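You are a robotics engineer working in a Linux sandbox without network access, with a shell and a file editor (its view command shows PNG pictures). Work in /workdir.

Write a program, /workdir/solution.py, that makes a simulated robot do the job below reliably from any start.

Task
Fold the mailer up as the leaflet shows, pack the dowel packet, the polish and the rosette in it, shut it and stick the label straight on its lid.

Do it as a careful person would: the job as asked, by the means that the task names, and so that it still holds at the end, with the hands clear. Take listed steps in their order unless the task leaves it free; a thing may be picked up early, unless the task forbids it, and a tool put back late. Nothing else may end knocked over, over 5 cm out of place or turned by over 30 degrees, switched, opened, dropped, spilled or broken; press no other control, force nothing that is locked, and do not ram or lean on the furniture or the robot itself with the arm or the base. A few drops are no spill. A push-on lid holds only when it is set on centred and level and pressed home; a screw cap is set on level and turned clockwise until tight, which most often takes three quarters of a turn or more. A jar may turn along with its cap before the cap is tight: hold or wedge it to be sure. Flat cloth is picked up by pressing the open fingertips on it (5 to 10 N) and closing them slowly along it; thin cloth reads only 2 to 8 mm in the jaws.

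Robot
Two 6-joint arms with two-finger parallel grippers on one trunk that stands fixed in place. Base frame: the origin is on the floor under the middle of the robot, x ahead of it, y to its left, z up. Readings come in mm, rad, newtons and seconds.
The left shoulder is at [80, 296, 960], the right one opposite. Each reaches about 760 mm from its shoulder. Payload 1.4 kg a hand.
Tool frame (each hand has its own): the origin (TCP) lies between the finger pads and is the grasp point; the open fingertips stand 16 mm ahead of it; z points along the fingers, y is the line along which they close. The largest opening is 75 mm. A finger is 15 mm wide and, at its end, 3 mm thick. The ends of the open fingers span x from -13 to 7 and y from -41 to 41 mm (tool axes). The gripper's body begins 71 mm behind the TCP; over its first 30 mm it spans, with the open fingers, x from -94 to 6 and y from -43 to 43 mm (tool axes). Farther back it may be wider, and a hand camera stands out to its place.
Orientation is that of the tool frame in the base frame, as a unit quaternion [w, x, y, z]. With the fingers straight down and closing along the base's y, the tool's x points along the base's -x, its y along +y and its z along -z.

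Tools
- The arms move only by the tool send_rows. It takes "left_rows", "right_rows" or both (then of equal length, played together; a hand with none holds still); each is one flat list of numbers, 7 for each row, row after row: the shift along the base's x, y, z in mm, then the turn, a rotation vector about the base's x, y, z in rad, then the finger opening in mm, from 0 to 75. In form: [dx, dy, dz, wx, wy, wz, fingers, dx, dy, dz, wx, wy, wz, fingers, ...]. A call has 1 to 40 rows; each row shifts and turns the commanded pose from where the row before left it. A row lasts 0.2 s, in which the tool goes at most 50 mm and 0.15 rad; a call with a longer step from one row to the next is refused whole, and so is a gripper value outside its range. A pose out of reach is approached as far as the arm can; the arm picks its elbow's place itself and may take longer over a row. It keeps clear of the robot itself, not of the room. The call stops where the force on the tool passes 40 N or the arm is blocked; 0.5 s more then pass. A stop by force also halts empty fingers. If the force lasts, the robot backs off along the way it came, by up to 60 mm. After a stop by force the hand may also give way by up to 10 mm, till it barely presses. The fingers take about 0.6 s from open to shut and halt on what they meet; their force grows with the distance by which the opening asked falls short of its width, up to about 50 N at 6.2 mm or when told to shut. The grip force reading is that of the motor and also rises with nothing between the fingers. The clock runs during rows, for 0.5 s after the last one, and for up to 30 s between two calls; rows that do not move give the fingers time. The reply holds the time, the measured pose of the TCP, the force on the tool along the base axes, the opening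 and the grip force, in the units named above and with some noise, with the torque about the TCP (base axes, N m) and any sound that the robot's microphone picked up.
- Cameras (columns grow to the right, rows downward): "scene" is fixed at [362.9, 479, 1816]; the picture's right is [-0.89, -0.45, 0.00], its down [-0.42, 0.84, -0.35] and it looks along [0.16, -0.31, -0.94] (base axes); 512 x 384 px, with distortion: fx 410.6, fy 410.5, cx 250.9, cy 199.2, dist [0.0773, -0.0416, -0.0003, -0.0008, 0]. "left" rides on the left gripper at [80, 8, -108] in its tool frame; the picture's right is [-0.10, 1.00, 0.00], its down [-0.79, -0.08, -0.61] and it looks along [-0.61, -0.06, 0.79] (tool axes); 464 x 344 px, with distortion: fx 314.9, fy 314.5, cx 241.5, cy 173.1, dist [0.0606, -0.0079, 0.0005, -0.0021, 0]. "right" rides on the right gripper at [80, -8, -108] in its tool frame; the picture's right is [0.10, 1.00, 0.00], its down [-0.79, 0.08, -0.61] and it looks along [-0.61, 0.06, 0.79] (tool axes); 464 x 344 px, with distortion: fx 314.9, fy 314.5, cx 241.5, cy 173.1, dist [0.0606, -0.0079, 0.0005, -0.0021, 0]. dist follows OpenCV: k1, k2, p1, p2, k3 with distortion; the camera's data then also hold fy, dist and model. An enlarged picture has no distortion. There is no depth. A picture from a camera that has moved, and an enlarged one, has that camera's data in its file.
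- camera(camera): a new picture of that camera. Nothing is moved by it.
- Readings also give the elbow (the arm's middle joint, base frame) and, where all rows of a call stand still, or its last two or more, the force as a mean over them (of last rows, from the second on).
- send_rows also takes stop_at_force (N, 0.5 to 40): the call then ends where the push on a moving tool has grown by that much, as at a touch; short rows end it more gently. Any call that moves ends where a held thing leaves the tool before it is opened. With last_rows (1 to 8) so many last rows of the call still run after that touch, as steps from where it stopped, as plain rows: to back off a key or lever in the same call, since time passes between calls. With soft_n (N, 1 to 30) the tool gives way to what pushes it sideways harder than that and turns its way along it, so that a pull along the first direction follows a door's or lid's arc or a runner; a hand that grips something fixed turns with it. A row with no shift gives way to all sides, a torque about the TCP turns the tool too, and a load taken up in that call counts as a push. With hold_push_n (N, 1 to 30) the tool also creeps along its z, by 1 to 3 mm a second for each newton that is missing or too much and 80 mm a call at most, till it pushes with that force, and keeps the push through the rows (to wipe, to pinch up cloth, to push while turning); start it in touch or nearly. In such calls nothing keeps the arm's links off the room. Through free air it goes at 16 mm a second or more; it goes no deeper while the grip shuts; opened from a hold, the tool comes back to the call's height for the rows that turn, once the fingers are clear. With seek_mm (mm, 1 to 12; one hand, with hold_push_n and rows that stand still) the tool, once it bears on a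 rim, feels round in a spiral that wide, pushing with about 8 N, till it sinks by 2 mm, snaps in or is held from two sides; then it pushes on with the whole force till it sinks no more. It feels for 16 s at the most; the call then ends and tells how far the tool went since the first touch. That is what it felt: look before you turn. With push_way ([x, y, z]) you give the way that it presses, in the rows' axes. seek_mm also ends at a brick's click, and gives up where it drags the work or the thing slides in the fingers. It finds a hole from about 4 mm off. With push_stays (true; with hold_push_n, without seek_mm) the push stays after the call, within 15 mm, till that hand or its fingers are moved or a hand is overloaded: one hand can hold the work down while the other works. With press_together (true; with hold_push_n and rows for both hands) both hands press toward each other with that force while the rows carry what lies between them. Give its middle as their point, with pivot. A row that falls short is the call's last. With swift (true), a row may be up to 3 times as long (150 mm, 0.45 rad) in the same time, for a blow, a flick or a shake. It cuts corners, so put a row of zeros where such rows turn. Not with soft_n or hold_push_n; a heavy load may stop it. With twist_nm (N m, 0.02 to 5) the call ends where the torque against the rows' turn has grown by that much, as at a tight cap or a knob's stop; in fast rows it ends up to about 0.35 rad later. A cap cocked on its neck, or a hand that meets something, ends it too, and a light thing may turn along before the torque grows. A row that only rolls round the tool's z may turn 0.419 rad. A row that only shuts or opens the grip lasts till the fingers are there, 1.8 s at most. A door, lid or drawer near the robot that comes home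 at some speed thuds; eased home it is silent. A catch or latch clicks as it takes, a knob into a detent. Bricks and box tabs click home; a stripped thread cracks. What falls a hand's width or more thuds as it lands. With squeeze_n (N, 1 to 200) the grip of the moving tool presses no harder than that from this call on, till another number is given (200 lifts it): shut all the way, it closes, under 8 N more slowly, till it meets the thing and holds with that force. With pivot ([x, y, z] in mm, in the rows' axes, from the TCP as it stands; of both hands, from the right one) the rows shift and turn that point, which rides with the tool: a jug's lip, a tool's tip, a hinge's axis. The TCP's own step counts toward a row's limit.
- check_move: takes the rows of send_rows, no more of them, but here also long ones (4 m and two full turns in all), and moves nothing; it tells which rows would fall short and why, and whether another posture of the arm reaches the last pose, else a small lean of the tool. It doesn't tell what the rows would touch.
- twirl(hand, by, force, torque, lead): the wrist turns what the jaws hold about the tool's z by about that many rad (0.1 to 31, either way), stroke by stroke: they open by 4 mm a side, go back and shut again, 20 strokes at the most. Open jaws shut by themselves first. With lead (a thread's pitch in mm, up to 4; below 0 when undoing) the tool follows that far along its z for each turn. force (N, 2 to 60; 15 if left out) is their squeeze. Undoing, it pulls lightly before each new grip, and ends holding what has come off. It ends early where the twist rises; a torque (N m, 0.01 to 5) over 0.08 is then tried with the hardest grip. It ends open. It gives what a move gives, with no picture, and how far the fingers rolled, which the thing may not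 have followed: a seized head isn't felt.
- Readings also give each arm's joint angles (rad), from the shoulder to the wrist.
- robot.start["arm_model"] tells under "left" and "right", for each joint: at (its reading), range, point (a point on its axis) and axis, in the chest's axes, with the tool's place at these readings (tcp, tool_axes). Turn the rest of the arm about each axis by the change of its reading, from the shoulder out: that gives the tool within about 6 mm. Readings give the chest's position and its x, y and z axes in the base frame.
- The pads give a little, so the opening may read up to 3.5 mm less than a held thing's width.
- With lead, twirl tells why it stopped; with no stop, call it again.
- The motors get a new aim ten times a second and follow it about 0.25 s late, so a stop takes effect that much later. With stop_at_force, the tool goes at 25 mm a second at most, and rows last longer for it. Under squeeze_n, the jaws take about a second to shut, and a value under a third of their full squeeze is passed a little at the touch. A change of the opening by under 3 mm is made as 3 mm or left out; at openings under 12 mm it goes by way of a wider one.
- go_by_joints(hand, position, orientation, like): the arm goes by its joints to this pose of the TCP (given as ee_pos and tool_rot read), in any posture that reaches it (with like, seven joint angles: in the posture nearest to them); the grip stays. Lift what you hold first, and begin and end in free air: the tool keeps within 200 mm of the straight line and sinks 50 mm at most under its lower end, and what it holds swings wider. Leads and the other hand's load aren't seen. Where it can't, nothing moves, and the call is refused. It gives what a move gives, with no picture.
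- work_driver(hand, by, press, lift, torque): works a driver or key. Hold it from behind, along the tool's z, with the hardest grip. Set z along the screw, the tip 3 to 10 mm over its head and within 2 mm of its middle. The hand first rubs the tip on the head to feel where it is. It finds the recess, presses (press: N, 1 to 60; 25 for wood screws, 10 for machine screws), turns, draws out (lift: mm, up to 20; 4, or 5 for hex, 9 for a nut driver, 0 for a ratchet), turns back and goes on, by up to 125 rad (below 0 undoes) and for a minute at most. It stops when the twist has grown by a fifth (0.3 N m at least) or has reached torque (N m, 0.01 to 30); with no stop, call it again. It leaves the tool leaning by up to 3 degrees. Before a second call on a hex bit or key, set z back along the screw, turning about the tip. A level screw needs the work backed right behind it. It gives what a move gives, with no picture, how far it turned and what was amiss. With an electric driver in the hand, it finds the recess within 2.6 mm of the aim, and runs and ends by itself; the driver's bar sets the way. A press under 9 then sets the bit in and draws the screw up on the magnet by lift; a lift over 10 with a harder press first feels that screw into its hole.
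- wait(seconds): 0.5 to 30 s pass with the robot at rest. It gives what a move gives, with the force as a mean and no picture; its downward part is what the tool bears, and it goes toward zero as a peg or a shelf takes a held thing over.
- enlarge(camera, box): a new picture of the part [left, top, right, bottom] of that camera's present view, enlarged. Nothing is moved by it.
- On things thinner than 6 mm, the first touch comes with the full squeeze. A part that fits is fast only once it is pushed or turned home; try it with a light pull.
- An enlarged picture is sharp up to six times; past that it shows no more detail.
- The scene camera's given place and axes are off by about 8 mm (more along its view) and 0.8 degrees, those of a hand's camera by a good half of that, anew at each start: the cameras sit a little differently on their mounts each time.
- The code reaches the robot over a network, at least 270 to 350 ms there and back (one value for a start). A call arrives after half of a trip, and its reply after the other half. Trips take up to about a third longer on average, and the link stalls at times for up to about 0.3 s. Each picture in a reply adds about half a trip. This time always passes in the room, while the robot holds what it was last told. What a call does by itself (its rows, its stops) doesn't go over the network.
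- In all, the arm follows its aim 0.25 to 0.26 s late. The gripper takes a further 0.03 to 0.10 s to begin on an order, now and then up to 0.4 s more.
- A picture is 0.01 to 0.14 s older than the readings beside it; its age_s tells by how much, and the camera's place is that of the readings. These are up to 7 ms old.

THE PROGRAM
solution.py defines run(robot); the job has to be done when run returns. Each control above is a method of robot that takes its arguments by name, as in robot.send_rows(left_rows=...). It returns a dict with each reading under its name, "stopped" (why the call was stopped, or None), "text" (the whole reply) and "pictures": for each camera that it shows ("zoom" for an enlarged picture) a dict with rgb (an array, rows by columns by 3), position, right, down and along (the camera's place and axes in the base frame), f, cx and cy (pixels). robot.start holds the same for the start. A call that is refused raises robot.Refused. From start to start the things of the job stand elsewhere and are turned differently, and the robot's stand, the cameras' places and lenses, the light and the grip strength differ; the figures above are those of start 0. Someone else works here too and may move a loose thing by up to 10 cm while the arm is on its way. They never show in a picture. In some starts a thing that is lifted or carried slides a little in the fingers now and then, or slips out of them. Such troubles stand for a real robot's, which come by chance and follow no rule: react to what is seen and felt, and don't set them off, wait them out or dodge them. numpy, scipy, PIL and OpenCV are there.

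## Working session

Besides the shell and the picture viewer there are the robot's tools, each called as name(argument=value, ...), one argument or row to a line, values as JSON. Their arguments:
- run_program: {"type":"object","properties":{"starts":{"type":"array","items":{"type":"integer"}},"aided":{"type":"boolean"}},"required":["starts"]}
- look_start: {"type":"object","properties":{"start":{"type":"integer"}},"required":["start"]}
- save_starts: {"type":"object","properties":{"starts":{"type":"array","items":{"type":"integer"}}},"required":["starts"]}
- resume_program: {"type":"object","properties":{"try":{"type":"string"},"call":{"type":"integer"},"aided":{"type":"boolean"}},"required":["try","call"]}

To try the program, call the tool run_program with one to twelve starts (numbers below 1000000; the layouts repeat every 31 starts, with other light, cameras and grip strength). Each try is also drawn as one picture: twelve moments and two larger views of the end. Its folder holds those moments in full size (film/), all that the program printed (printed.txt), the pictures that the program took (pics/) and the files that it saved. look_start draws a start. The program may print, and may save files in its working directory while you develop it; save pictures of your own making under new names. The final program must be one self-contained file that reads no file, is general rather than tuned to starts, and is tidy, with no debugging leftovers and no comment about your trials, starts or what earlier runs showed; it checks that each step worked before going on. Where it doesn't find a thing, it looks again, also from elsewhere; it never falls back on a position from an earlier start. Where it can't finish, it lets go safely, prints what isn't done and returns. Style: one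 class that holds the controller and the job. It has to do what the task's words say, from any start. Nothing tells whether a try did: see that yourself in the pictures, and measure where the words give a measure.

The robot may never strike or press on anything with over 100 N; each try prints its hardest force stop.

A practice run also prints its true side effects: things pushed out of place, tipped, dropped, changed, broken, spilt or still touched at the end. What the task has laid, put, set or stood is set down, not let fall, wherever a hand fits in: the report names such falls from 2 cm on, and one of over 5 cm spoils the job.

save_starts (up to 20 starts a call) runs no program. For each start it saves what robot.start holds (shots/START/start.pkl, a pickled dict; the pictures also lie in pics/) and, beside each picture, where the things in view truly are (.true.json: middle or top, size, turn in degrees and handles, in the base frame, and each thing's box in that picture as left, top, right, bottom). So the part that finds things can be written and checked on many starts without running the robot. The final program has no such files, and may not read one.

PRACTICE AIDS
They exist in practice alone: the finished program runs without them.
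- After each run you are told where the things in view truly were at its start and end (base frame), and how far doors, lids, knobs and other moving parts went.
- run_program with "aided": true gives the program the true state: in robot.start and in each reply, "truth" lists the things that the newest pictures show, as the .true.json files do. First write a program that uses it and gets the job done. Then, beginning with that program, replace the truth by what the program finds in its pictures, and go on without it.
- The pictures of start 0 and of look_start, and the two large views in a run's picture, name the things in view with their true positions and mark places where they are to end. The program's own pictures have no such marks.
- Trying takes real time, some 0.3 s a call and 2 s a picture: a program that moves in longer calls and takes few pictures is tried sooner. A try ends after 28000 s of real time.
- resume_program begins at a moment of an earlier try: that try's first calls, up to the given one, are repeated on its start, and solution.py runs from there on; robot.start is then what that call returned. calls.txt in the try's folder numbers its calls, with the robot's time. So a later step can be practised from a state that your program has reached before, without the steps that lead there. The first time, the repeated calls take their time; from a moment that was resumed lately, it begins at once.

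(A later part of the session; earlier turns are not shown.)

```bash
cd /workdir/dev; cat src/80_job.py
```

```text
    # ---------------------------------------------------------------- the job

    def look_round(self):
        """Find the things that are still to be packed, and all else that is in the way."""
        self.park(*SIDES)
        pic = self.look()
        if self.label is None:
            self.note_label(self.find_label(pic))
        self.things.update({name: thing for name, thing in self.find_things(pic).items() if name not in self.packed})
        self.find_clutter(pic)

    def get_ready(self):
        """Find all things, and calibrate both arms and all cameras on the flat blank."""
        self.park(*SIDES)
        self.sightings, self.fix = [], {hand: ARM_USUAL.copy() for hand in SIDES}
        self.place = self.find_blank(self.look())
        if self.place is None:
            raise Failure("the blank cannot be found")
        M, origin = box_frame(self.place)
        pic = self.zoom(origin + M @ BALANCE, 640)
        self.place = self.fit_edges([pic], (20, 14, 9, 6, 3, 2), (15, 5))["place"]
        self.note("sight", self.sight(pic), self.place)
        self.find_table(self.look())
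        self.look_round()
        for hand in SIDES:
            self.survey(hand)
            self.park(hand)
            self.check_unmoved()
        self.label = None
        self.find_table(self.look())
        self.look_round()
        self.check()

    def next_folds(self, angles, best):
        """The folds that may come next: their names, their works, their actions, and what should or may come of them."""
        def end_height(name):
            face, reach, *_ = ROWS[name]
            return placed(angles, face, (PANELS[name]["hinge"] + reach * PANELS[name]["out"]) * [1, 1, 0])[2]

        def swing(name, top):
            action = self.sweep if name == "front wall" and self.tries["raise the front wall"] % 2 else self.swing
            return fold(f"raise the {name}", partial(self.swing_work, angles, name, top), action, {name: sprung(top)})

        def side_fold(side):
            outer, bend = f"{side} outer wall", bend_of(angles, side)
            if bend >= 55:
                return fold(f"roll the {outer}", partial(self.roll_work, angles, side), self.roll,
                            {**side_wall(side, 89, 179), "back wall": 87}, side_wall(side, 48, 115))
            if end_height(outer) < 7 and angles[outer] < 45:
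                return fold(f"lift the {outer}", partial(self.lift_work, angles, outer), self.scoop, {outer: 12})
            return fold(f"crease the {outer}", partial(self.crease_work, angles, side), self.crease,
                        side_wall(side, 18, 73), side_wall(side, 48, 20))

        if end_height("back wall") < 12:
            return [fold("lift the lid", partial(self.lift_work, angles, "back wall"), self.scoop, {"back wall": 0, "lid": 7})]
        if best["front wall"] < 7 and angles["back wall"] < 30:
            return [fold("tip up the blank", partial(self.tip_work, angles), self.swing, {"front wall": 30}, {"back wall": 20})]
        if best["back wall"] < 25:
            return [fold("pull up the back wall", partial(self.tug_work, angles), self.tug, {"back wall": 35})]
        if best["back wall"] < 77:
            return [swing("back wall", 158)]
        if best["front wall"] < 78:
            return [swing("front wall", 166)]
        sides = [side for side in SIDES if not locked(angles, side)]
        ears = [fold(f"turn in the {ear}", partial(self.ear_work, angles, ear), self.swing, {ear: 92, PANELS[ear]["parent"]: 68})
                for ear in (f"{side} {end} ear" for side in sides for end in ("back", "front")) if angles[ear] < 72]
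        walls = [fold(name, partial(self.upright_work, angles, wall), self.swing, {wall: 82})
                 for wall, least in (("back wall", 73), ("front wall", 76)) for name in [f"set the {wall} upright"]
                 if angles[wall] < least - 2 * self.tries[name] and len(sides) == 2]
        straight = [side for side in sides if bend_of(angles, side) < 55]
        failed = sum(self.tries[f"crease the {side} outer wall"] for side in straight)
        lean, leeway = partial(fold, "lean the lid back", partial(self.lean_work, angles), self.swing), self.tries["lean the lid back"]
        if len(sides) == 1 and angles["back wall"] + angles["lid"] > 95.5 + 1.5 * leeway:
            walls.append(lean({"lid": 3}))
        elif len(sides) == 2 and straight and angles["back wall"] > self.upright(angles) + max(2.5 - 3 * failed, 0) + 2 * leeway:
            walls.append(lean({"back wall": self.upright(angles) - 2}))
        seats = [fold(name, partial(self.seat_work, angles, side), self.dab, {}) for side in SIDES.keys() - self.latched
                 for name in [f"seat the {side} wall"] if angles is self.angles and self.clicks < 2 and self.tries[name] < 2]
        return ears or walls or [side_fold(side) for side in straight or sides] or seats

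    def next_flaps(self, angles, best):
        """The folds that may come next on the lid. Only the spring of its tuck holds it shut, so that is bent sparingly."""
        lowered, home = angles["lid"] + angles["back wall"] - 90, {"lid": 90, "tuck": 90, "back wall": 90}
        if lowered > 60:
            again = self.tries["press the lid home"] < (3 if self.ajar or lowered < 84 else 1)
            return [fold("press the lid home", partial(self.home_work, angles), self.press_home, home)] * (
                again and angles is self.angles)
        if angles["tuck"] < 56 - 2 * self.tries["fold the tuck"] and min(angles[wing] for wing in LID_FLAPS[1:]) < 30:
            top = 122 + 4 * self.tries["fold the tuck"]
            return [fold("fold the tuck", partial(self.tuck_work, angles, top), self.sweep, {"tuck": 64})]
        wings = [fold(f"fold the {wing}", partial(self.wing_work, angles, wing), self.sweep, {wing: 92})
                 for wing in LID_FLAPS[1:] if angles[wing] < 84 - 2 * self.tries[f"fold the {wing}"]]
        return wings or [fold("put the tuck in", partial(self.enter_work, angles), self.enter, home, {"lid": 33, "tuck": 62})]

    def relocate(self, works):
        """Slide the mailer to where the first of these pieces of work can be done, and as many more as can be."""
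        self.tries["slide"] += 1
        self.look_round()
        places, costs, first_leg = self.routes()
        target = self.best_place(works, places, costs)
        if target is None:
            raise Failure("there is no place at which the hands reach the mailer")
        merit = self.merit(works, target, -np.inf)
        for legs in range(1, 7):
            leg = first_leg(distance(places, target).argmin())
            self.note("target", target, merit, leg and (leg[0], len(leg[2]), leg[2][-1].round().tolist(), leg[1]["tip"].round().tolist()))
            if leg is None:
                return
            self.slide(*leg)
            self.check()
            if distance(self.place, target) < 30 or self.merit(works, self.place, merit - 7 * legs) > merit - 7 * legs:
                return
            places, costs, first_leg = self.routes()

    def outlook(self, next_folds, count=6):
        """The works of the folds ahead, if each comes out as it should."""
        angles, best, works = self.angles, self.best, []
        while len(works) < count and (folds := next_folds(angles, best)):
            works.append(folds[0][1]())
            angles = {**angles, **folds[0][3][0]}
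            best = {name: max(best[name], angle) for name, angle in angles.items()}
        return works

    def fold_once(self, next_folds):
        """Make one of the next folds, or slide the mailer to where that can be done; tells whether any was left."""
        self.best = {name: max(self.best[name], angle) for name, angle in self.angles.items()}
        folds = next_folds(self.angles, self.best)
        for name, lay_out, action, outcomes in folds:
            work = lay_out()
            work["cost"] += min(self.tries[name], 2) * self.rng.uniform(-2, 2, len(work["cost"]))
            plan = self.choose(work, self.place)
            self.note("fold", name, plan and plan["score"])
            if plan and plan["score"] > -6 - 8 * self.tries["slide"]:
                self.begin(name)
                self.carry_out(plan, action)
                self.mark("done")
                self.check(*outcomes)
                self.mark(name)
                return True
        if folds:
            self.relocate(self.outlook(next_folds))
            self.mark("relocated")
        return bool(folds)

    def fold_tray(self):
        """A blank that rocks on its back wall's crease only looks as if its front wall had been raised."""
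        self.angles["front wall"] *= self.tries["tip up the blank"] > 0
        return self.fold_once(self.next_folds)

    def shut_once(self):
        """With its tuck folded the mailer is hard to slide, so it first goes to where the whole lid can be worked on."""
        if not self.tries["fold the tuck"] and not self.tries["slide"]:
            works = self.outlook(self.next_flaps)
            if grips := self.label and self.label_grips():
                shut = {**self.angles, **dict.fromkeys(("back wall", "lid", *LID_FLAPS), 90)}
                works.append(dict(self.label_work(shut, grips), weight=0.12))
            if not all((plan := self.choose(work, self.place)) and plan["score"] > 4 for work in works):
                self.relocate(works)
                self.mark("relocated")
        return self.fold_once(self.next_flaps)

    def begin(self, name):
        """Count a try at something, and give up what never comes out right."""
        self.tries[name] += 1
        self.tries["slide"] = 0
        if self.tries[name] > 9:
            raise Failure(f"it does not work to {name}")

    def search(self, hand, find, near):
        """What a function finds in a hand's pictures: first where it is thought to be, then all over the table."""
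        spots = [vec(self.edge + x, y, TABLE) for x, y in ((120, -330), (320, -330), (320, -110), (120, -110), (220, 110))]
        for spot in spots if near is None else [near, near, *spots]:
            q, _, Rs = self.views(hand, spot, 15, (220, 320))
            if len(q):
                self.travel(hand, q[np.argmin(4 * Rs[:, 2, 2] + np.abs(q - self.aim[hand]).max(1))], 75)
                if found := find(self.look(hand)):
                    return found
        return None

    def locate(self, name):
        """Find a thing on the table from above, and then more exactly with the right hand's camera; tells whether it is there."""
        self.look_round()
        self.note("from above", name, name in self.things and (self.things[name]["middle"].round(1), self.things[name]["yaw"], self.things[name]["match"]))
        found = self.search("right", lambda pic: self.find_things(pic).get(name), self.things.get(name, {}).get("middle"))
        self.note("from near", name, found and (found["middle"].round(1), found["yaw"], found["match"]), self.truth.get(name))
        if found:
            self.things[name] = found
            self.map_room()
        return bool(found)

    def pack(self, name):
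        """One try at packing a thing; tells whether it is still to be packed."""
        if name in self.packed:
            return False
        if not self.locate(name):
            raise Failure(f"the {name} cannot be found")
        work = self.pack_work(self.angles, name)
        plan = self.choose(work, self.place)
        self.note("pack", name, plan and (plan["score"], plan["settings"]))
        if plan is None:
            self.relocate([work] + [self.pack_work(self.angles, other) for other in self.things if other != name])
            self.mark("relocated")
            return True
        self.begin(f"pack the {name}")
        grip = plan["settings"][5]
        if self.fetch(name, grip):
            thing = self.things.pop(name)
            self.map_room()
            try:
                self.set_down(name, plan)
            finally:
                if name not in self.packed and self.holding(name):
                    self.put_back(thing, grip)
            self.check()
            self.mark("packed")
        return name not in self.packed

    def take_label(self):
        """One try at taking the label off its feeder, once the lid is within reach; tells whether it is still there."""
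        self.look_round()
        if self.label:
            self.note_label(self.find_label(self.zoom(self.label[0], 330)))
        else:
            self.note_label(self.search("right", self.find_label, None))
        if not self.label:
            raise Failure("the label cannot be found")
        work = self.label_work(self.angles, self.label_grips())
        plan = self.choose(work, self.place)
        if plan is None:
            self.relocate([work, self.dab_work(self.angles, LABEL_SPOT)])
            return True
        hand, grip = plan["hand"], plan["settings"][2]
        self.note("label", hand, plan["settings"], plan["score"], self.label, self.truth.get("label"))
        self.begin("take the label")
        self.note_label(self.search(hand, self.find_label, self.label[0]))
        self.note("near", self.label)
        if self.peel(hand, grip):
            self.carried = {hand: grip}
        return not self.carried

    def lay_label(self):
        """One try at laying the label on the lid; tells whether it is still held."""
        if not self.carried:
            return False
        (hand, grip), = self.carried.items()
        work = self.label_work(self.angles, [(0, hand, grip)])
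        plan = self.choose(work, self.place)
        if plan is None:
            self.relocate([work])
        else:
            self.lay(plan)
        return bool(self.carried)

    def label_on_lid(self):
        """The label's middle in the box's frame, and how far it is from straight."""
        self.check()
        M, origin = box_frame(self.place)
        found = self.find_label(self.zoom(origin + M @ LABEL_SPOT, 330), LABEL_SPOT[2])
        found = found or self.search("right", partial(self.find_label, height=LABEL_SPOT[2]), origin + M @ LABEL_SPOT)
        self.note("on lid", found and ((found[0] - origin) @ M, wrap(found[1] - self.place[2], 90)), self.truth.get("label"))
        if not found or (np.abs((found[0] - origin) @ M)[:2] > (70, 25)).any():
            raise Failure("the label is not on the lid")
        return (found[0] - origin) @ M, wrap(found[1] - self.place[2], 90)

    def press_label(self):
        """One try at pressing the label on; tells whether that is still to be done."""
        work = self.dab_work(self.angles, self.label_on_lid()[0])
        plan = self.choose(work, self.place)
        if plan is None:
            self.relocate([work])
            return True
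        self.carry_out(plan, self.dab)
        if abs(skew := self.label_on_lid()[1]) > 5:
            print(f"Not done: the label sits {abs(skew):.0f} degrees askew.")
        return False

    def persist(self, step):
        """Repeat a step while something is left of it; after a failure, take stock and try again."""
        failure, failures = None, 0
        while failures < 6:
            try:
                if failure and step != self.get_ready:
                    self.check()
                if self.tries["slide"] > 6:
                    raise Failure("the mailer cannot be slid to where the hands reach it")
                if not step():
                    return
                failure = None
            except Failure as error:
                failure, failures = error, failures + 1
                self.note("FAILURE", error, self.where(error))
        raise failure

    def steps(self):
        return {"find the blank": self.get_ready, "fold up the tray": self.fold_tray,
                **{f"pack the {name}": partial(self.pack, name) for name in THINGS},
                "shut the mailer": self.shut_once, "take the label": self.take_label,
                "lay it on the lid": self.lay_label, "press it on": self.press_label}

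    def run(self):
        steps = self.steps()
        try:
            for name in list(steps):
                self.persist(steps[name])
                del steps[name]
                self.mark("STEP " + name)
        except Failure as failure:
            print(f"Not done: {', '.join(steps)}, because {failure}.")
        if self.ajar:
            print("Not done: the lid does not go all the way home.")
        for hand in self.away[::-1]:
            try:
                self.park(hand)
            except Failure as failure:
                print(f"Not done: clear the {hand} hand away, because {failure}.")


def run(robot):
    MailerJob(robot).run()
```

```bash
cd /workdir/dev; cat wrap.py; sed -n 1,30p src/20_arm.py; cat src/45_inspect.py
```

```text
import pickle,json,sys,os,time,traceback,glob,subprocess
from job import *
del run
def fmt(x):
    if isinstance(x,(np.ndarray,float,np.floating)): return np.round(x,1).tolist()
    return x
LOC={'mailer':(0,0),'mailer back wall':(0,78.2),'mailer front wall':(0,-77.8),'mailer lid':(0,154.4)}
for s_,n_ in((1,'right'),(-1,'left')):
    for k_,v_ in{'back ear':(112,76.7),'front ear':(112.2,-76.6),'inner wall':(178.8,0),'outer wall':(120,0),'wall top':(149.8,0),'lid wing':(101,155.4)}.items():LOC[f'mailer {n_} {k_}']=(s_*v_[0],v_[1])
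def truepose(T):
    T=[t for t in T if t['name'] in LOC and t['centre'][2]<743]
    a=np.array([complex(*LOC[t['name']]) for t in T]);b=np.array([complex(*t['centre'][:2]) for t in T])
    z=((b-b.mean())*np.conj(a-a.mean())).sum();z/=abs(z);o=b.mean()-z*a.mean();return vec(o.real,o.imag,np.degrees(np.angle(z)))
STD={'time','chest position','chest axes'}|{h+'_'+k for h in SIDES for k in('ee_pos','tool_rot','wrist_force','moment','gripper_width','grip_force','joint angles','elbow')}
def short(n): return ''.join(w[0] for w in n.split())
def pname(t): return t['name'][7:].replace('lid wing','wing').replace('lid tuck','tuck').replace('tuck flap','tuck')
def upgrade(s):
    for k,v in dict(away=['right','left'],corrected={h:0*Z for h in SIDES},best=dict(s.angles),tries=Counter(),clicks=0,latched=set(),clamped=None,packed={},carried={}).items(): s.__dict__.setdefault(k,v)
class Dev(MailerJob):
    def __init__(s,robot,resume=None):
        f=open('log.txt','w')
        if resume:
            s.__dict__.update(pickle.load(open(glob.glob(f'/workdir/runs/{resume[0]}*/st_{resume[1]}.pkl')[0],'rb')));s.robot=robot
            if s.feeder is None: s.feeder=np.zeros((0,3))
            s.map_room();upgrade(s)
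            if 'friction' not in s.__dict__: s.friction={h:FRICTION.copy() for h in SIDES};s.doubt={h:np.diag(DOUBT**2) for h in SIDES}
        else:
            s.n=0;s.truth={};s.fresh=[];super().__init__(robot);s.upd(robot.start)
        s.f=f;s.keep=True
    def upd(s,r):
        if r.get('truth'): s.fresh=[t['name'] for t in r['truth']]
        for t in r.get('truth') or []: s.truth[t['name']]=t
    def say(s,*a): print(f'[{s.n}]',*map(fmt,a),file=s.f,flush=True)
    note=say
    def mark(s,name=''):
        pickle.dump({k:v for k,v in s.__dict__.items() if k not in('robot','f','room','quorum')},open(f'st_{s.n}.pkl','wb'));s.say('MARK',name,'t',s.now['time'])
    def call(s,name,**k):
        if s.now['time']>getattr(s,'cap',1e9): raise TimeoutError('cap')
        if s.n%10==0 and len(glob.glob('/workdir/dev/dead/*'))>=getattr(s,'quorum',lambda t:99)(s.now['time']): raise TimeoutError('quorum')
        before={h:s.joints(h) for h in SIDES};r=super().call(name,**k);s.n+=1;s.upd(r)
        if name=='send_rows' and getattr(s,'verbose',0):
            for h in SIDES:
                if h+'_rows' in k:
                    D=lambda a:' '.join(f'{v:5.2f}' for v in np.degrees(a));q=s.joints(h);M,o=box_frame(s.place)
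                    s.say(h[0],len(k[h+'_rows'])//7,'dq',D(q-before[h]),'| lag',D(s.command[h]-q),'| e',D(s.aim[h]-s.links(h)),'| w',D(s.friction[h]),(s.pose(h)[0]-s.goal(h)[0])@M)
        if r.get('stopped'): s.say('STOPPED',r['stopped'])
        for l in r['text'].split('\n'):
            if name=='send_rows' and l.split(':')[0] not in STD and 'joints allow' not in l and 'mean force' not in l and 'stops so far' not in l and 'stopped in' not in l: s.say('TEXT',l[:300])
        return r
    def force(s,h): return np.array(s.now[h+"_wrist_force"],float)
    def look(s,hand=None,box=None):
        pic=super().look(hand,box)
        if s.keep:
            name=f"p{s.n:04d}{(hand or 's')[0]}"
            cv2.imwrite(name+'.png',pic['rgb'][:,:,::-1])
            d={k:v for k,v in pic.items() if k not in('rgb','warmth','light','hidden')}
            d.update(hidden=cv2.imencode('.png',pic['hidden'])[1],truth={n:s.truth[n] for n in s.fresh},place=s.place,angles=dict(s.angles),poses={h:(*s.pose(h),s.width(h),s.links(h)) for h in SIDES})
            pickle.dump(d,open(name+'.pic','wb'))
        return pic
    def tang(s):
        return ' '.join(short(pname(t))+'='+str(int(t['now'])) for t in s.truth.values() if t.get('now') and t['name'] in s.fresh)
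    def take_truth(s):
        for t in s.truth.values():
            if 'now' in t and pname(t) in s.angles and t['name'] in s.fresh: s.angles[pname(t)]=float(t['now'])
    def st(s,h,tag=''):
        p,R=s.pose(h);g,G=s.goal(h);M,o=box_frame(s.place)
        s.say(tag,h[0],'tipM',(p-o)@M,'err',(p-g)@M,'rerr',np.degrees(np.linalg.norm(log(R@G.T))),'F',s.force(h)@M,'g',s.width(h))
    def tq(s,h,tag=''):
        q=s.joints(h);p,R,pts,ax=s.forward(h,q);J=np.vstack([cross(ax,p-pts).T/1000,ax.T]);t=-J.T@np.r_[s.force(h),s.now[h+'_moment']];lag=s.command[h]-q
        s.say(tag,h[0],'lag',np.degrees(lag),'tq',np.round(t,2).tolist(),'K',(t/lag).round().tolist(),'F',s.force(h))
    def W(s,p,R=None,g=None,F=None):
        M,o=box_frame(s.place)
        return (None if p is None else o+M@vec(*p),None if R is None else M@R,g,None if F is None else M@vec(*F))
    def snap(s,name='',p=(0,0,20),w=420):
        pic=s.zoom(s.W(p)[0],w);t=s.truth.get('mailer inside');s.say(name,s.tang(),'| in',t and (t.get('top'),t['yaw']));return pic
    def spy(s,h):
        pic=s.look(h);tip=s.pose(h)[0];M=box_frame(s.place)[0]
        fit=max((s.fit_edges([pic],(16,10,6,3,2),(6,4),start=dict(place=s.place+M@vec(d,0,0),angles=s.angles)) for d in(-16,0,16)),key=lambda f:f['hit'].sum())
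        eye,R=fit['cameras'][0];A=R@pic['R'].T@s.pose(h)[1];c=eye+R@((tip-pic['at'])@pic['R']);low=-np.sign(A[2,1])*(s.width(h)/2+1.5)*A[:,1]
        s.say('spy',c+low,'yaw',wrap(heading(A[:,1]),180),fit['hit'].sum(),len(fit['hit']))
    def closeup(s,h):
        if getattr(s,'peeking',1): s.look(h,(170,110,310,215))
    def where(s,e): return [f.name for f in traceback.extract_tb(e.__traceback__)][1:]
    def go_on(s,first,last=99,cap=1e9,most=9):
        s.cap=s.now['time']+cap;s.most=most
        try:
            for name,step in list(s.steps().items())[first:last]:
                s.persist(step);s.mark('STEP '+name)
            s.park(*SIDES)
        except Exception:
            s.say(traceback.format_exc());open(f'/workdir/dev/dead/{os.getpid()}_{time.time()}','w')
            try: s.cap=1e9;s.quorum=lambda t:99;s.look()
            except Exception: pass
    def begin(s,name):
        super().begin(name)
        if name in getattr(s,'stop_before',()): raise TimeoutError('stop before '+name)
        if s.tries[name]>getattr(s,'most',9): raise TimeoutError('tries '+name)
        s.watching=name in getattr(s,'watched',())
    def watch(s):
        if getattr(s,'watching',0): s.peek('')
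    def peek(s,tag='peek'):
        if getattr(s,'peeking',1): s.snap(tag,w=520,p=(0,30,30))
    def check(s,*outcomes):
        t=time.process_time();s.inspect(*outcomes);s.say('seen',s.place,' '.join(f'{short(n)}={a:.0f}' for n,a in s.angles.items() if abs(a)>.5),'| true',s.tang(),s.tplace(),round(time.process_time()-t,1))
        if s.truth.get('mailer lid',{}).get('now',0)>65 and not s.packed: raise TimeoutError('lid overbent')
    def tplace(s):
        t=s.truth.get('mailer inside');m=s.truth.get('mailer');return t and (t.get('top') or t.get('centre'),t['yaw']),m and (m['centre'],m['yaw'])
def loadpic(f):
    d=pickle.load(open(f[:-4]+'.pic','rb'));d['rgb']=cv2.imread(f[:-4]+'.png')[:,:,::-1].copy();d['hidden']=cv2.imdecode(d['hidden'],0)
    rgb=cv2.GaussianBlur(d['rgb'].astype(np.float32),(0,0),.7);d['warmth']=1.25*rgb[...,0]-rgb[...,2];d['light']=100*np.log(rgb.mean(2)+20)
    return d
def loadstate(run,n):
    s=Dev.__new__(Dev);s.__dict__.update(pickle.load(open(glob.glob(f'/workdir/runs/{run}*/st_{n}.pkl')[0],'rb')));s.f=sys.stdout;upgrade(s);s.map_room();return s

class MailerJob:
    """The controller of both arms, and the job."""

    def __init__(self, robot):
        self.robot = robot
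        self.now = robot.start
        self.lens = robot.start["pictures"]
        self.rng = np.random.default_rng(0)
        self.chain, self.mount, self.fix, self.apex = {}, {}, {}, {}
        self.aim, self.command, self.friction, self.doubt, self.way, self.grip = {}, {}, {}, {}, {}, {}
        self.scene_fix, self.corrected = np.zeros(6), {hand: 0 * Z for hand in SIDES}
        self.sightings, self.away = [], list(SIDES)
        self.place, self.angles = None, dict.fromkeys(NAMES[1:], 0.0)
        self.best, self.tries, self.clicks = dict(self.angles), Counter(), 0
        self.edge, self.end, self.clutter, self.things = 0.0, -1000.0, np.zeros((0, 3)), {}
        self.latched, self.clamped = set(), None
        self.label, self.feeder, self.packed, self.carried = None, np.zeros((0, 3)), {}, {}
        self.map_room()
        for hand in SIDES:
            self.chain[hand] = self.read_chain(robot.start["arm_model"][hand])
            self.fix[hand] = np.zeros(len(ARM_ERRORS))
            self.chain[hand]["zero"] += self.chain[hand]["at"] - self.solve(hand, *self.true_pose(
                hand, self.chain[hand]["at"])[:2])[0]
            self.fix[hand] = ARM_USUAL.copy()
            self.aim[hand], self.command[hand] = self.joints(hand), self.joints(hand)
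            self.friction[hand], self.doubt[hand], self.way[hand] = FRICTION.copy(), np.diag(DOUBT ** 2), np.zeros(6)
            self.grip[hand] = 75.0
            p, R = self.forward(hand, self.aim[hand])[:2]
            self.mount[hand] = R.T @ (self.lens[hand]["position"] - p), R.T @ camera_axes(self.lens[hand])


    # ---------------------------------------------------------------- inspecting the folds

    def likeness(self, pics, fit):
        """How well a fit explains the pictures' edges and their card-coloured parts."""
        total, frames = (fit["hit"] - 0.5).sum(), panel_frames(fit["angles"])
        for pic, (eye, R) in zip(pics, fit["cameras"]):
            if "card" not in pic:
                uv = np.argwhere(pic["hidden"][::7, ::7] == 0)[:, ::-1] * 7.0
                _, red, yellow = self.tints(pic)
                card = np.clip(np.minimum(red / 0.08, yellow / 0.12), 0, 1)
                pic["card"] = rays(uv, pic) @ pic["R"], sample(card, uv) - 0.5
            total += 0.6 * pic["card"][1][cast(eye, pic["card"][0] @ R.T, frames)[0] >= 0].sum()
        return total

    @staticmethod
    def surprises(before, after, names):
        """The creases that have turned far although they are not among those worked on."""
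        return [name for name in NAMES[1:] if name not in names and "top" not in name and abs(after[name] - before[name]) > 22]

    def match(self, pics, starts, names):
        """The fit that explains the pictures best; where a panel fits badly, its crease is tried at other angles."""
        def attempt(start, reaches, shift):
            angles, caught = dict(start["angles"]), []
            for side in SIDES:
                angles.update(side_wall(side, angles[f"{side} outer wall"], bend_of(angles, side)))
                if locked(angles, side) or side in self.latched:
                    angles.update(side_wall(side, 89, 178), **dict.fromkeys(row_and_ears(side), 89))
                    caught += [*row_and_ears(side), f"{side} inner wall"]
            if len(caught) == 8:
                angles.update({"front wall": 89.5, "back wall": 89.5})
                caught += ["front wall", "back wall"]
                if angles["lid"] > 30 and min(self.best[wing] for wing in LID_FLAPS[1:]) > 78:
                    angles.update(dict.fromkeys(LID_FLAPS[1:], 89))
                    caught += LID_FLAPS[1:]
                if angles["lid"] > 70:
                    angles.update(lid=min(angles["lid"], 91), tuck=180 - min(angles["lid"], 91))
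                    caught.append("tuck")
            hinges = {name: 5 if name in names else 2.5 for name in creases if name not in caught and (
                name in names or max(abs(angles[n]) for n in (name, name.replace("inner wall", "wall top"))) > 3)}
            fit = self.fit_edges(pics, reaches, shift, hinges, {**start, "angles": angles})
            jumps = self.surprises(starts[-1]["angles"], fit["angles"], names)
            return {**fit, "score": self.likeness(pics, fit) - (3 if len(pics) == 1 else 15) * len(jumps)}

        creases = [name for name in NAMES[1:] if not name.endswith("top")]
        best = max((attempt(start, (16, 10, 6, 3, 2), (6, 2)) for start in starts), key=lambda fit: fit["score"])
        for name in [name for name in creases if name.split()[0] not in self.latched or "wing" in name] * 2:
            own, carried = best["hit"][best["panel"] == NAMES.index(name)], best["hit"][RIDES[name][best["panel"]]]
            share = 0.9 if name in names and name in LID_FLAPS else 0.6
            if all(hits.sum() >= share * len(hits) - 1 for hits in (own, carried)) and (len(own) > 5 or name not in names):
                continue
            lever = ((RIM[RIDES[name][OWNER]] - PANELS[name]["hinge"]) @ PANELS[name]["out"]).max()
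            angles = np.arange(-12 * name.endswith("ear"), 116, np.clip(1100 / lever, 7, 16))
            if name.endswith("inner wall"):
                angles = np.arange(0, 181, 15) - best["angles"][name.replace("inner wall", "wall top")]
            fits = [attempt({**best, "angles": {**best["angles"], name: a}}, (9, 3), (1, 0.3)) for a in angles]
            fit = attempt(max(fits, key=lambda fit: fit["score"]), (9, 5, 3, 2), (3, 1))
            # From some sides a flat flap looks just like one that is slightly raised.
            raised = fit["angles"][name] + fit["angles"].get(name.replace("inner wall", "wall top"), 0) * ("inner" in name)
            untouched = name not in names and (RIDES[name].sum() == 1 or "outer" in name) and 4 < raised < 35
            if fit["score"] > best["score"] + 3 and not untouched:
                best = fit
        return attempt(best, (3, 2), (3, 1))

    def viewpoints(self, names):
        """Hands and postures from which these flaps show their angles well, the best first."""
        M, origin = box_frame(self.place)
        frames, groups = panel_frames(self.angles), {True: [], False: []}
        for name, (R, t) in frames.items():
            rim = PANELS[name]["rim"][::3] @ R.T + t
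            groups[bool(set(PANELS[name]["chain"]) & set(names))].append(np.c_[rim, np.tile(R[:, 2], (len(rim), 1))])
        anchor = np.concatenate(groups[False])
        flaps, found = np.concatenate(groups[True] or [anchor]), []
        liking = (0, 1, 1, 0.3) if names else (0, 0.5, 0.9, 1)
        for hand in sorted(SIDES.keys() - self.carried):
            q, eyes, Rs = self.views(hand, origin + M @ flaps[:, :3].mean(0), 40, (250, 430), 2000)
            eyes, Rs = (eyes - origin) @ M, M.T @ Rs
            sights = flaps[:, :3] - eyes[:, None]
            facing = np.abs(dot(unit(sights), flaps[:, 3:]))
            worth = self.in_view(hand, flaps[:, :3], eyes, Rs) * np.interp(facing, (0.2, 0.4, 0.75, 1), liking)
            worth *= np.interp(np.linalg.norm(sights, axis=-1), (250, 500), (1, 0.4))
            worth *= (0.3 + np.minimum(self.in_view(hand, anchor[:, :3], eyes, Rs).mean(1), 0.7))[:, None]
            for i in np.argsort(-worth.mean(1))[:25]:
                clear = cast(eyes[i], sights[i], frames)[1] > 0.96
                found.append(((worth[i] * clear).mean() - 0.03 * np.abs(q[i] - self.aim[hand]).max(), hand, q[i]))
        return [view[1:] for view in sorted(found, key=lambda view: -view[0])]

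    def spot(self, starts):
        """The mailer's picture from above, and its place: where it is thought to be, else turned a little, else anyhow."""
        def glance(place):
            pics = [self.zoom(box_frame(place)[1] + 30 * Z, 560)]
            walls = {name: 4 for name in ("front wall", "back wall", "lid") if self.angles[name] > 3}
            fits = (self.fit_edges(pics, (16, 10, 6, 3, 2), (8, 3), walls, {**start, "place": place}) for start in starts)
            return max((fit["hit"] for fit in fits), key=np.sum), pics, place

        best = glance(self.place)
        for yaws, odds in ((np.arange(-48, 49, 4), 1), (np.arange(52, 310, 4), 1.25)):
            if best[0].mean() < 0.6:
                found = self.find_blank(self.zoom(box_frame(self.place)[1], 900), self.place[2] + yaws)
                if found is not None and (seen := glance(found))[0].sum() > odds * best[0].sum():
                    best = seen
        return best[1:]

    def inspect(self, *outcomes):
        """Find the mailer's place and folds, from above and if need be with a hand's camera; outcomes are guesses."""
        names, tried = list({name for outcome in outcomes for name in outcome if not name.endswith("top")}), []
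        starts = [dict(place=self.place, angles={**self.angles, **outcome}) for outcome in (*outcomes, {})]
        self.park(*SIDES)
        pics, found = self.spot(starts)
        starts += [{**start, "place": found} for start in starts if found is not self.place]
        while True:
            fit = self.match(pics, starts, names)
            doubtful = [name for name in names if fit["spread"].get(name, 0) > 2 + 3 * ("inner" in name)
                        or (fit["angles"][name] < 25 and "inner" not in name or name in LID_FLAPS) and not tried
                        or fit["hit"][RIDES[name][fit["panel"]]].sum() < 0.5 * RIDES[name][fit["panel"]].sum()]
            doubtful += [] if tried else self.surprises(starts[-1]["angles"], fit["angles"], names)
            self.note("match", len(pics), fit["hit"].mean() * 100, fit["score"], doubtful)
            if fit["hit"].mean() > 0.5:
                self.place, self.angles = fit["place"], above_table(fit["angles"])
                if not doubtful or len(tried) == 2:
                    return
            if len(tried) == 4 or not self.look_over(doubtful, tried):
                if fit["hit"].mean() > 0.5:
                    return
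                raise Failure("the mailer cannot be made out")
            pics.append(self.look(tried[-1][0]))
            starts = [fit] + [{**start, "place": self.place} for start in starts[:len(outcomes) + 1]]

    def look_over(self, names, tried):
        """Take a hand's camera to a view of these flaps that is not among those tried."""
        for hand, q in self.viewpoints(names):
            if not any(hand == other and np.abs(q - done).max() < 0.4 for other, done in tried):
                try:
                    self.park(OTHER[hand])
                    self.travel(hand, q, 75)
                except Failure:
                    continue
                tried.append((hand, q))
                return True
        return False

    def check_unmoved(self):
        """Fail if the scene camera shows the mailer elsewhere than it is thought to be."""
        fit = self.fit_edges([self.zoom(box_frame(self.place)[1] + 30 * Z, 560)], (9, 6, 3, 2), (4, 1.5))
        self.note("unmoved?", fit["hit"].sum(), len(fit["hit"]), fit["place"] - self.place)
        if len(fit["hit"]) > 30 and (fit["hit"].mean() < 0.35 or np.linalg.norm((fit["place"] - self.place) * [1, 1, 2]) > 8):
            raise Failure("the mailer has been moved")

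    def refine(self, hand):
        """Till a hand is parked, correct its calibration by how its own camera sees the mailer."""
        pic = self.look(hand)
        fit = self.fit_edges([pic], (14, 9, 6, 4, 3, 2))
        (eye, R), (M, origin), tip = fit["cameras"][0], box_frame(self.place), self.pose(hand)[0]
        error = origin + M @ (eye + R @ ((tip - pic["at"]) @ pic["R"])) - tip
        self.note("refine", hand, error @ M, fit["hit"].sum(), len(fit["hit"]))
        if fit["hit"].sum() < max(20, 0.4 * len(fit["hit"])) or np.linalg.norm(error) > 9:
            return self.check_unmoved()
        self.fix[hand][6:9] += error
        self.corrected[hand] += error

    def wedged(self, hand, shift, folds):
        """How far the mailer has yielded, and the tuck's angle, as the hand that straddles lid and tuck sees them."""
        pic, tip, M = self.look(hand), self.pose(hand)[0], box_frame(self.place)[0]
        starts = [dict(place=self.place + M @ shift * [1, 1, 0], angles={**self.angles, "lid": folds["lid"] + lid, "tuck": tuck})
                  for lid, tuck in [*product((-12, -6, 0, 6), (80, 92, 102, 112)), *product((-24, -12, 0), (64,))]]
        fit = max((self.fit_edges([pic], (16, 10, 6, 3, 2), (4, 1), {"lid": 6, "tuck": 8}, start) for start in starts),
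                  key=lambda fit: (fit["hit"] - 0.5).sum())
        eye, R = fit["cameras"][0]
        seen = self.tip(hand) - eye - R @ ((tip - pic["at"]) @ pic["R"])
        self.note("wedged", seen, fit["angles"]["lid"], fit["angles"]["tuck"], fit["hit"].sum(), len(fit["hit"]), "prop", self.tip(OTHER[hand]))
        if fit["hit"].mean() < 0.5:
            return shift, folds["tuck"]
        return shift + limited(seen - shift, 8), fit["angles"]["tuck"]
```

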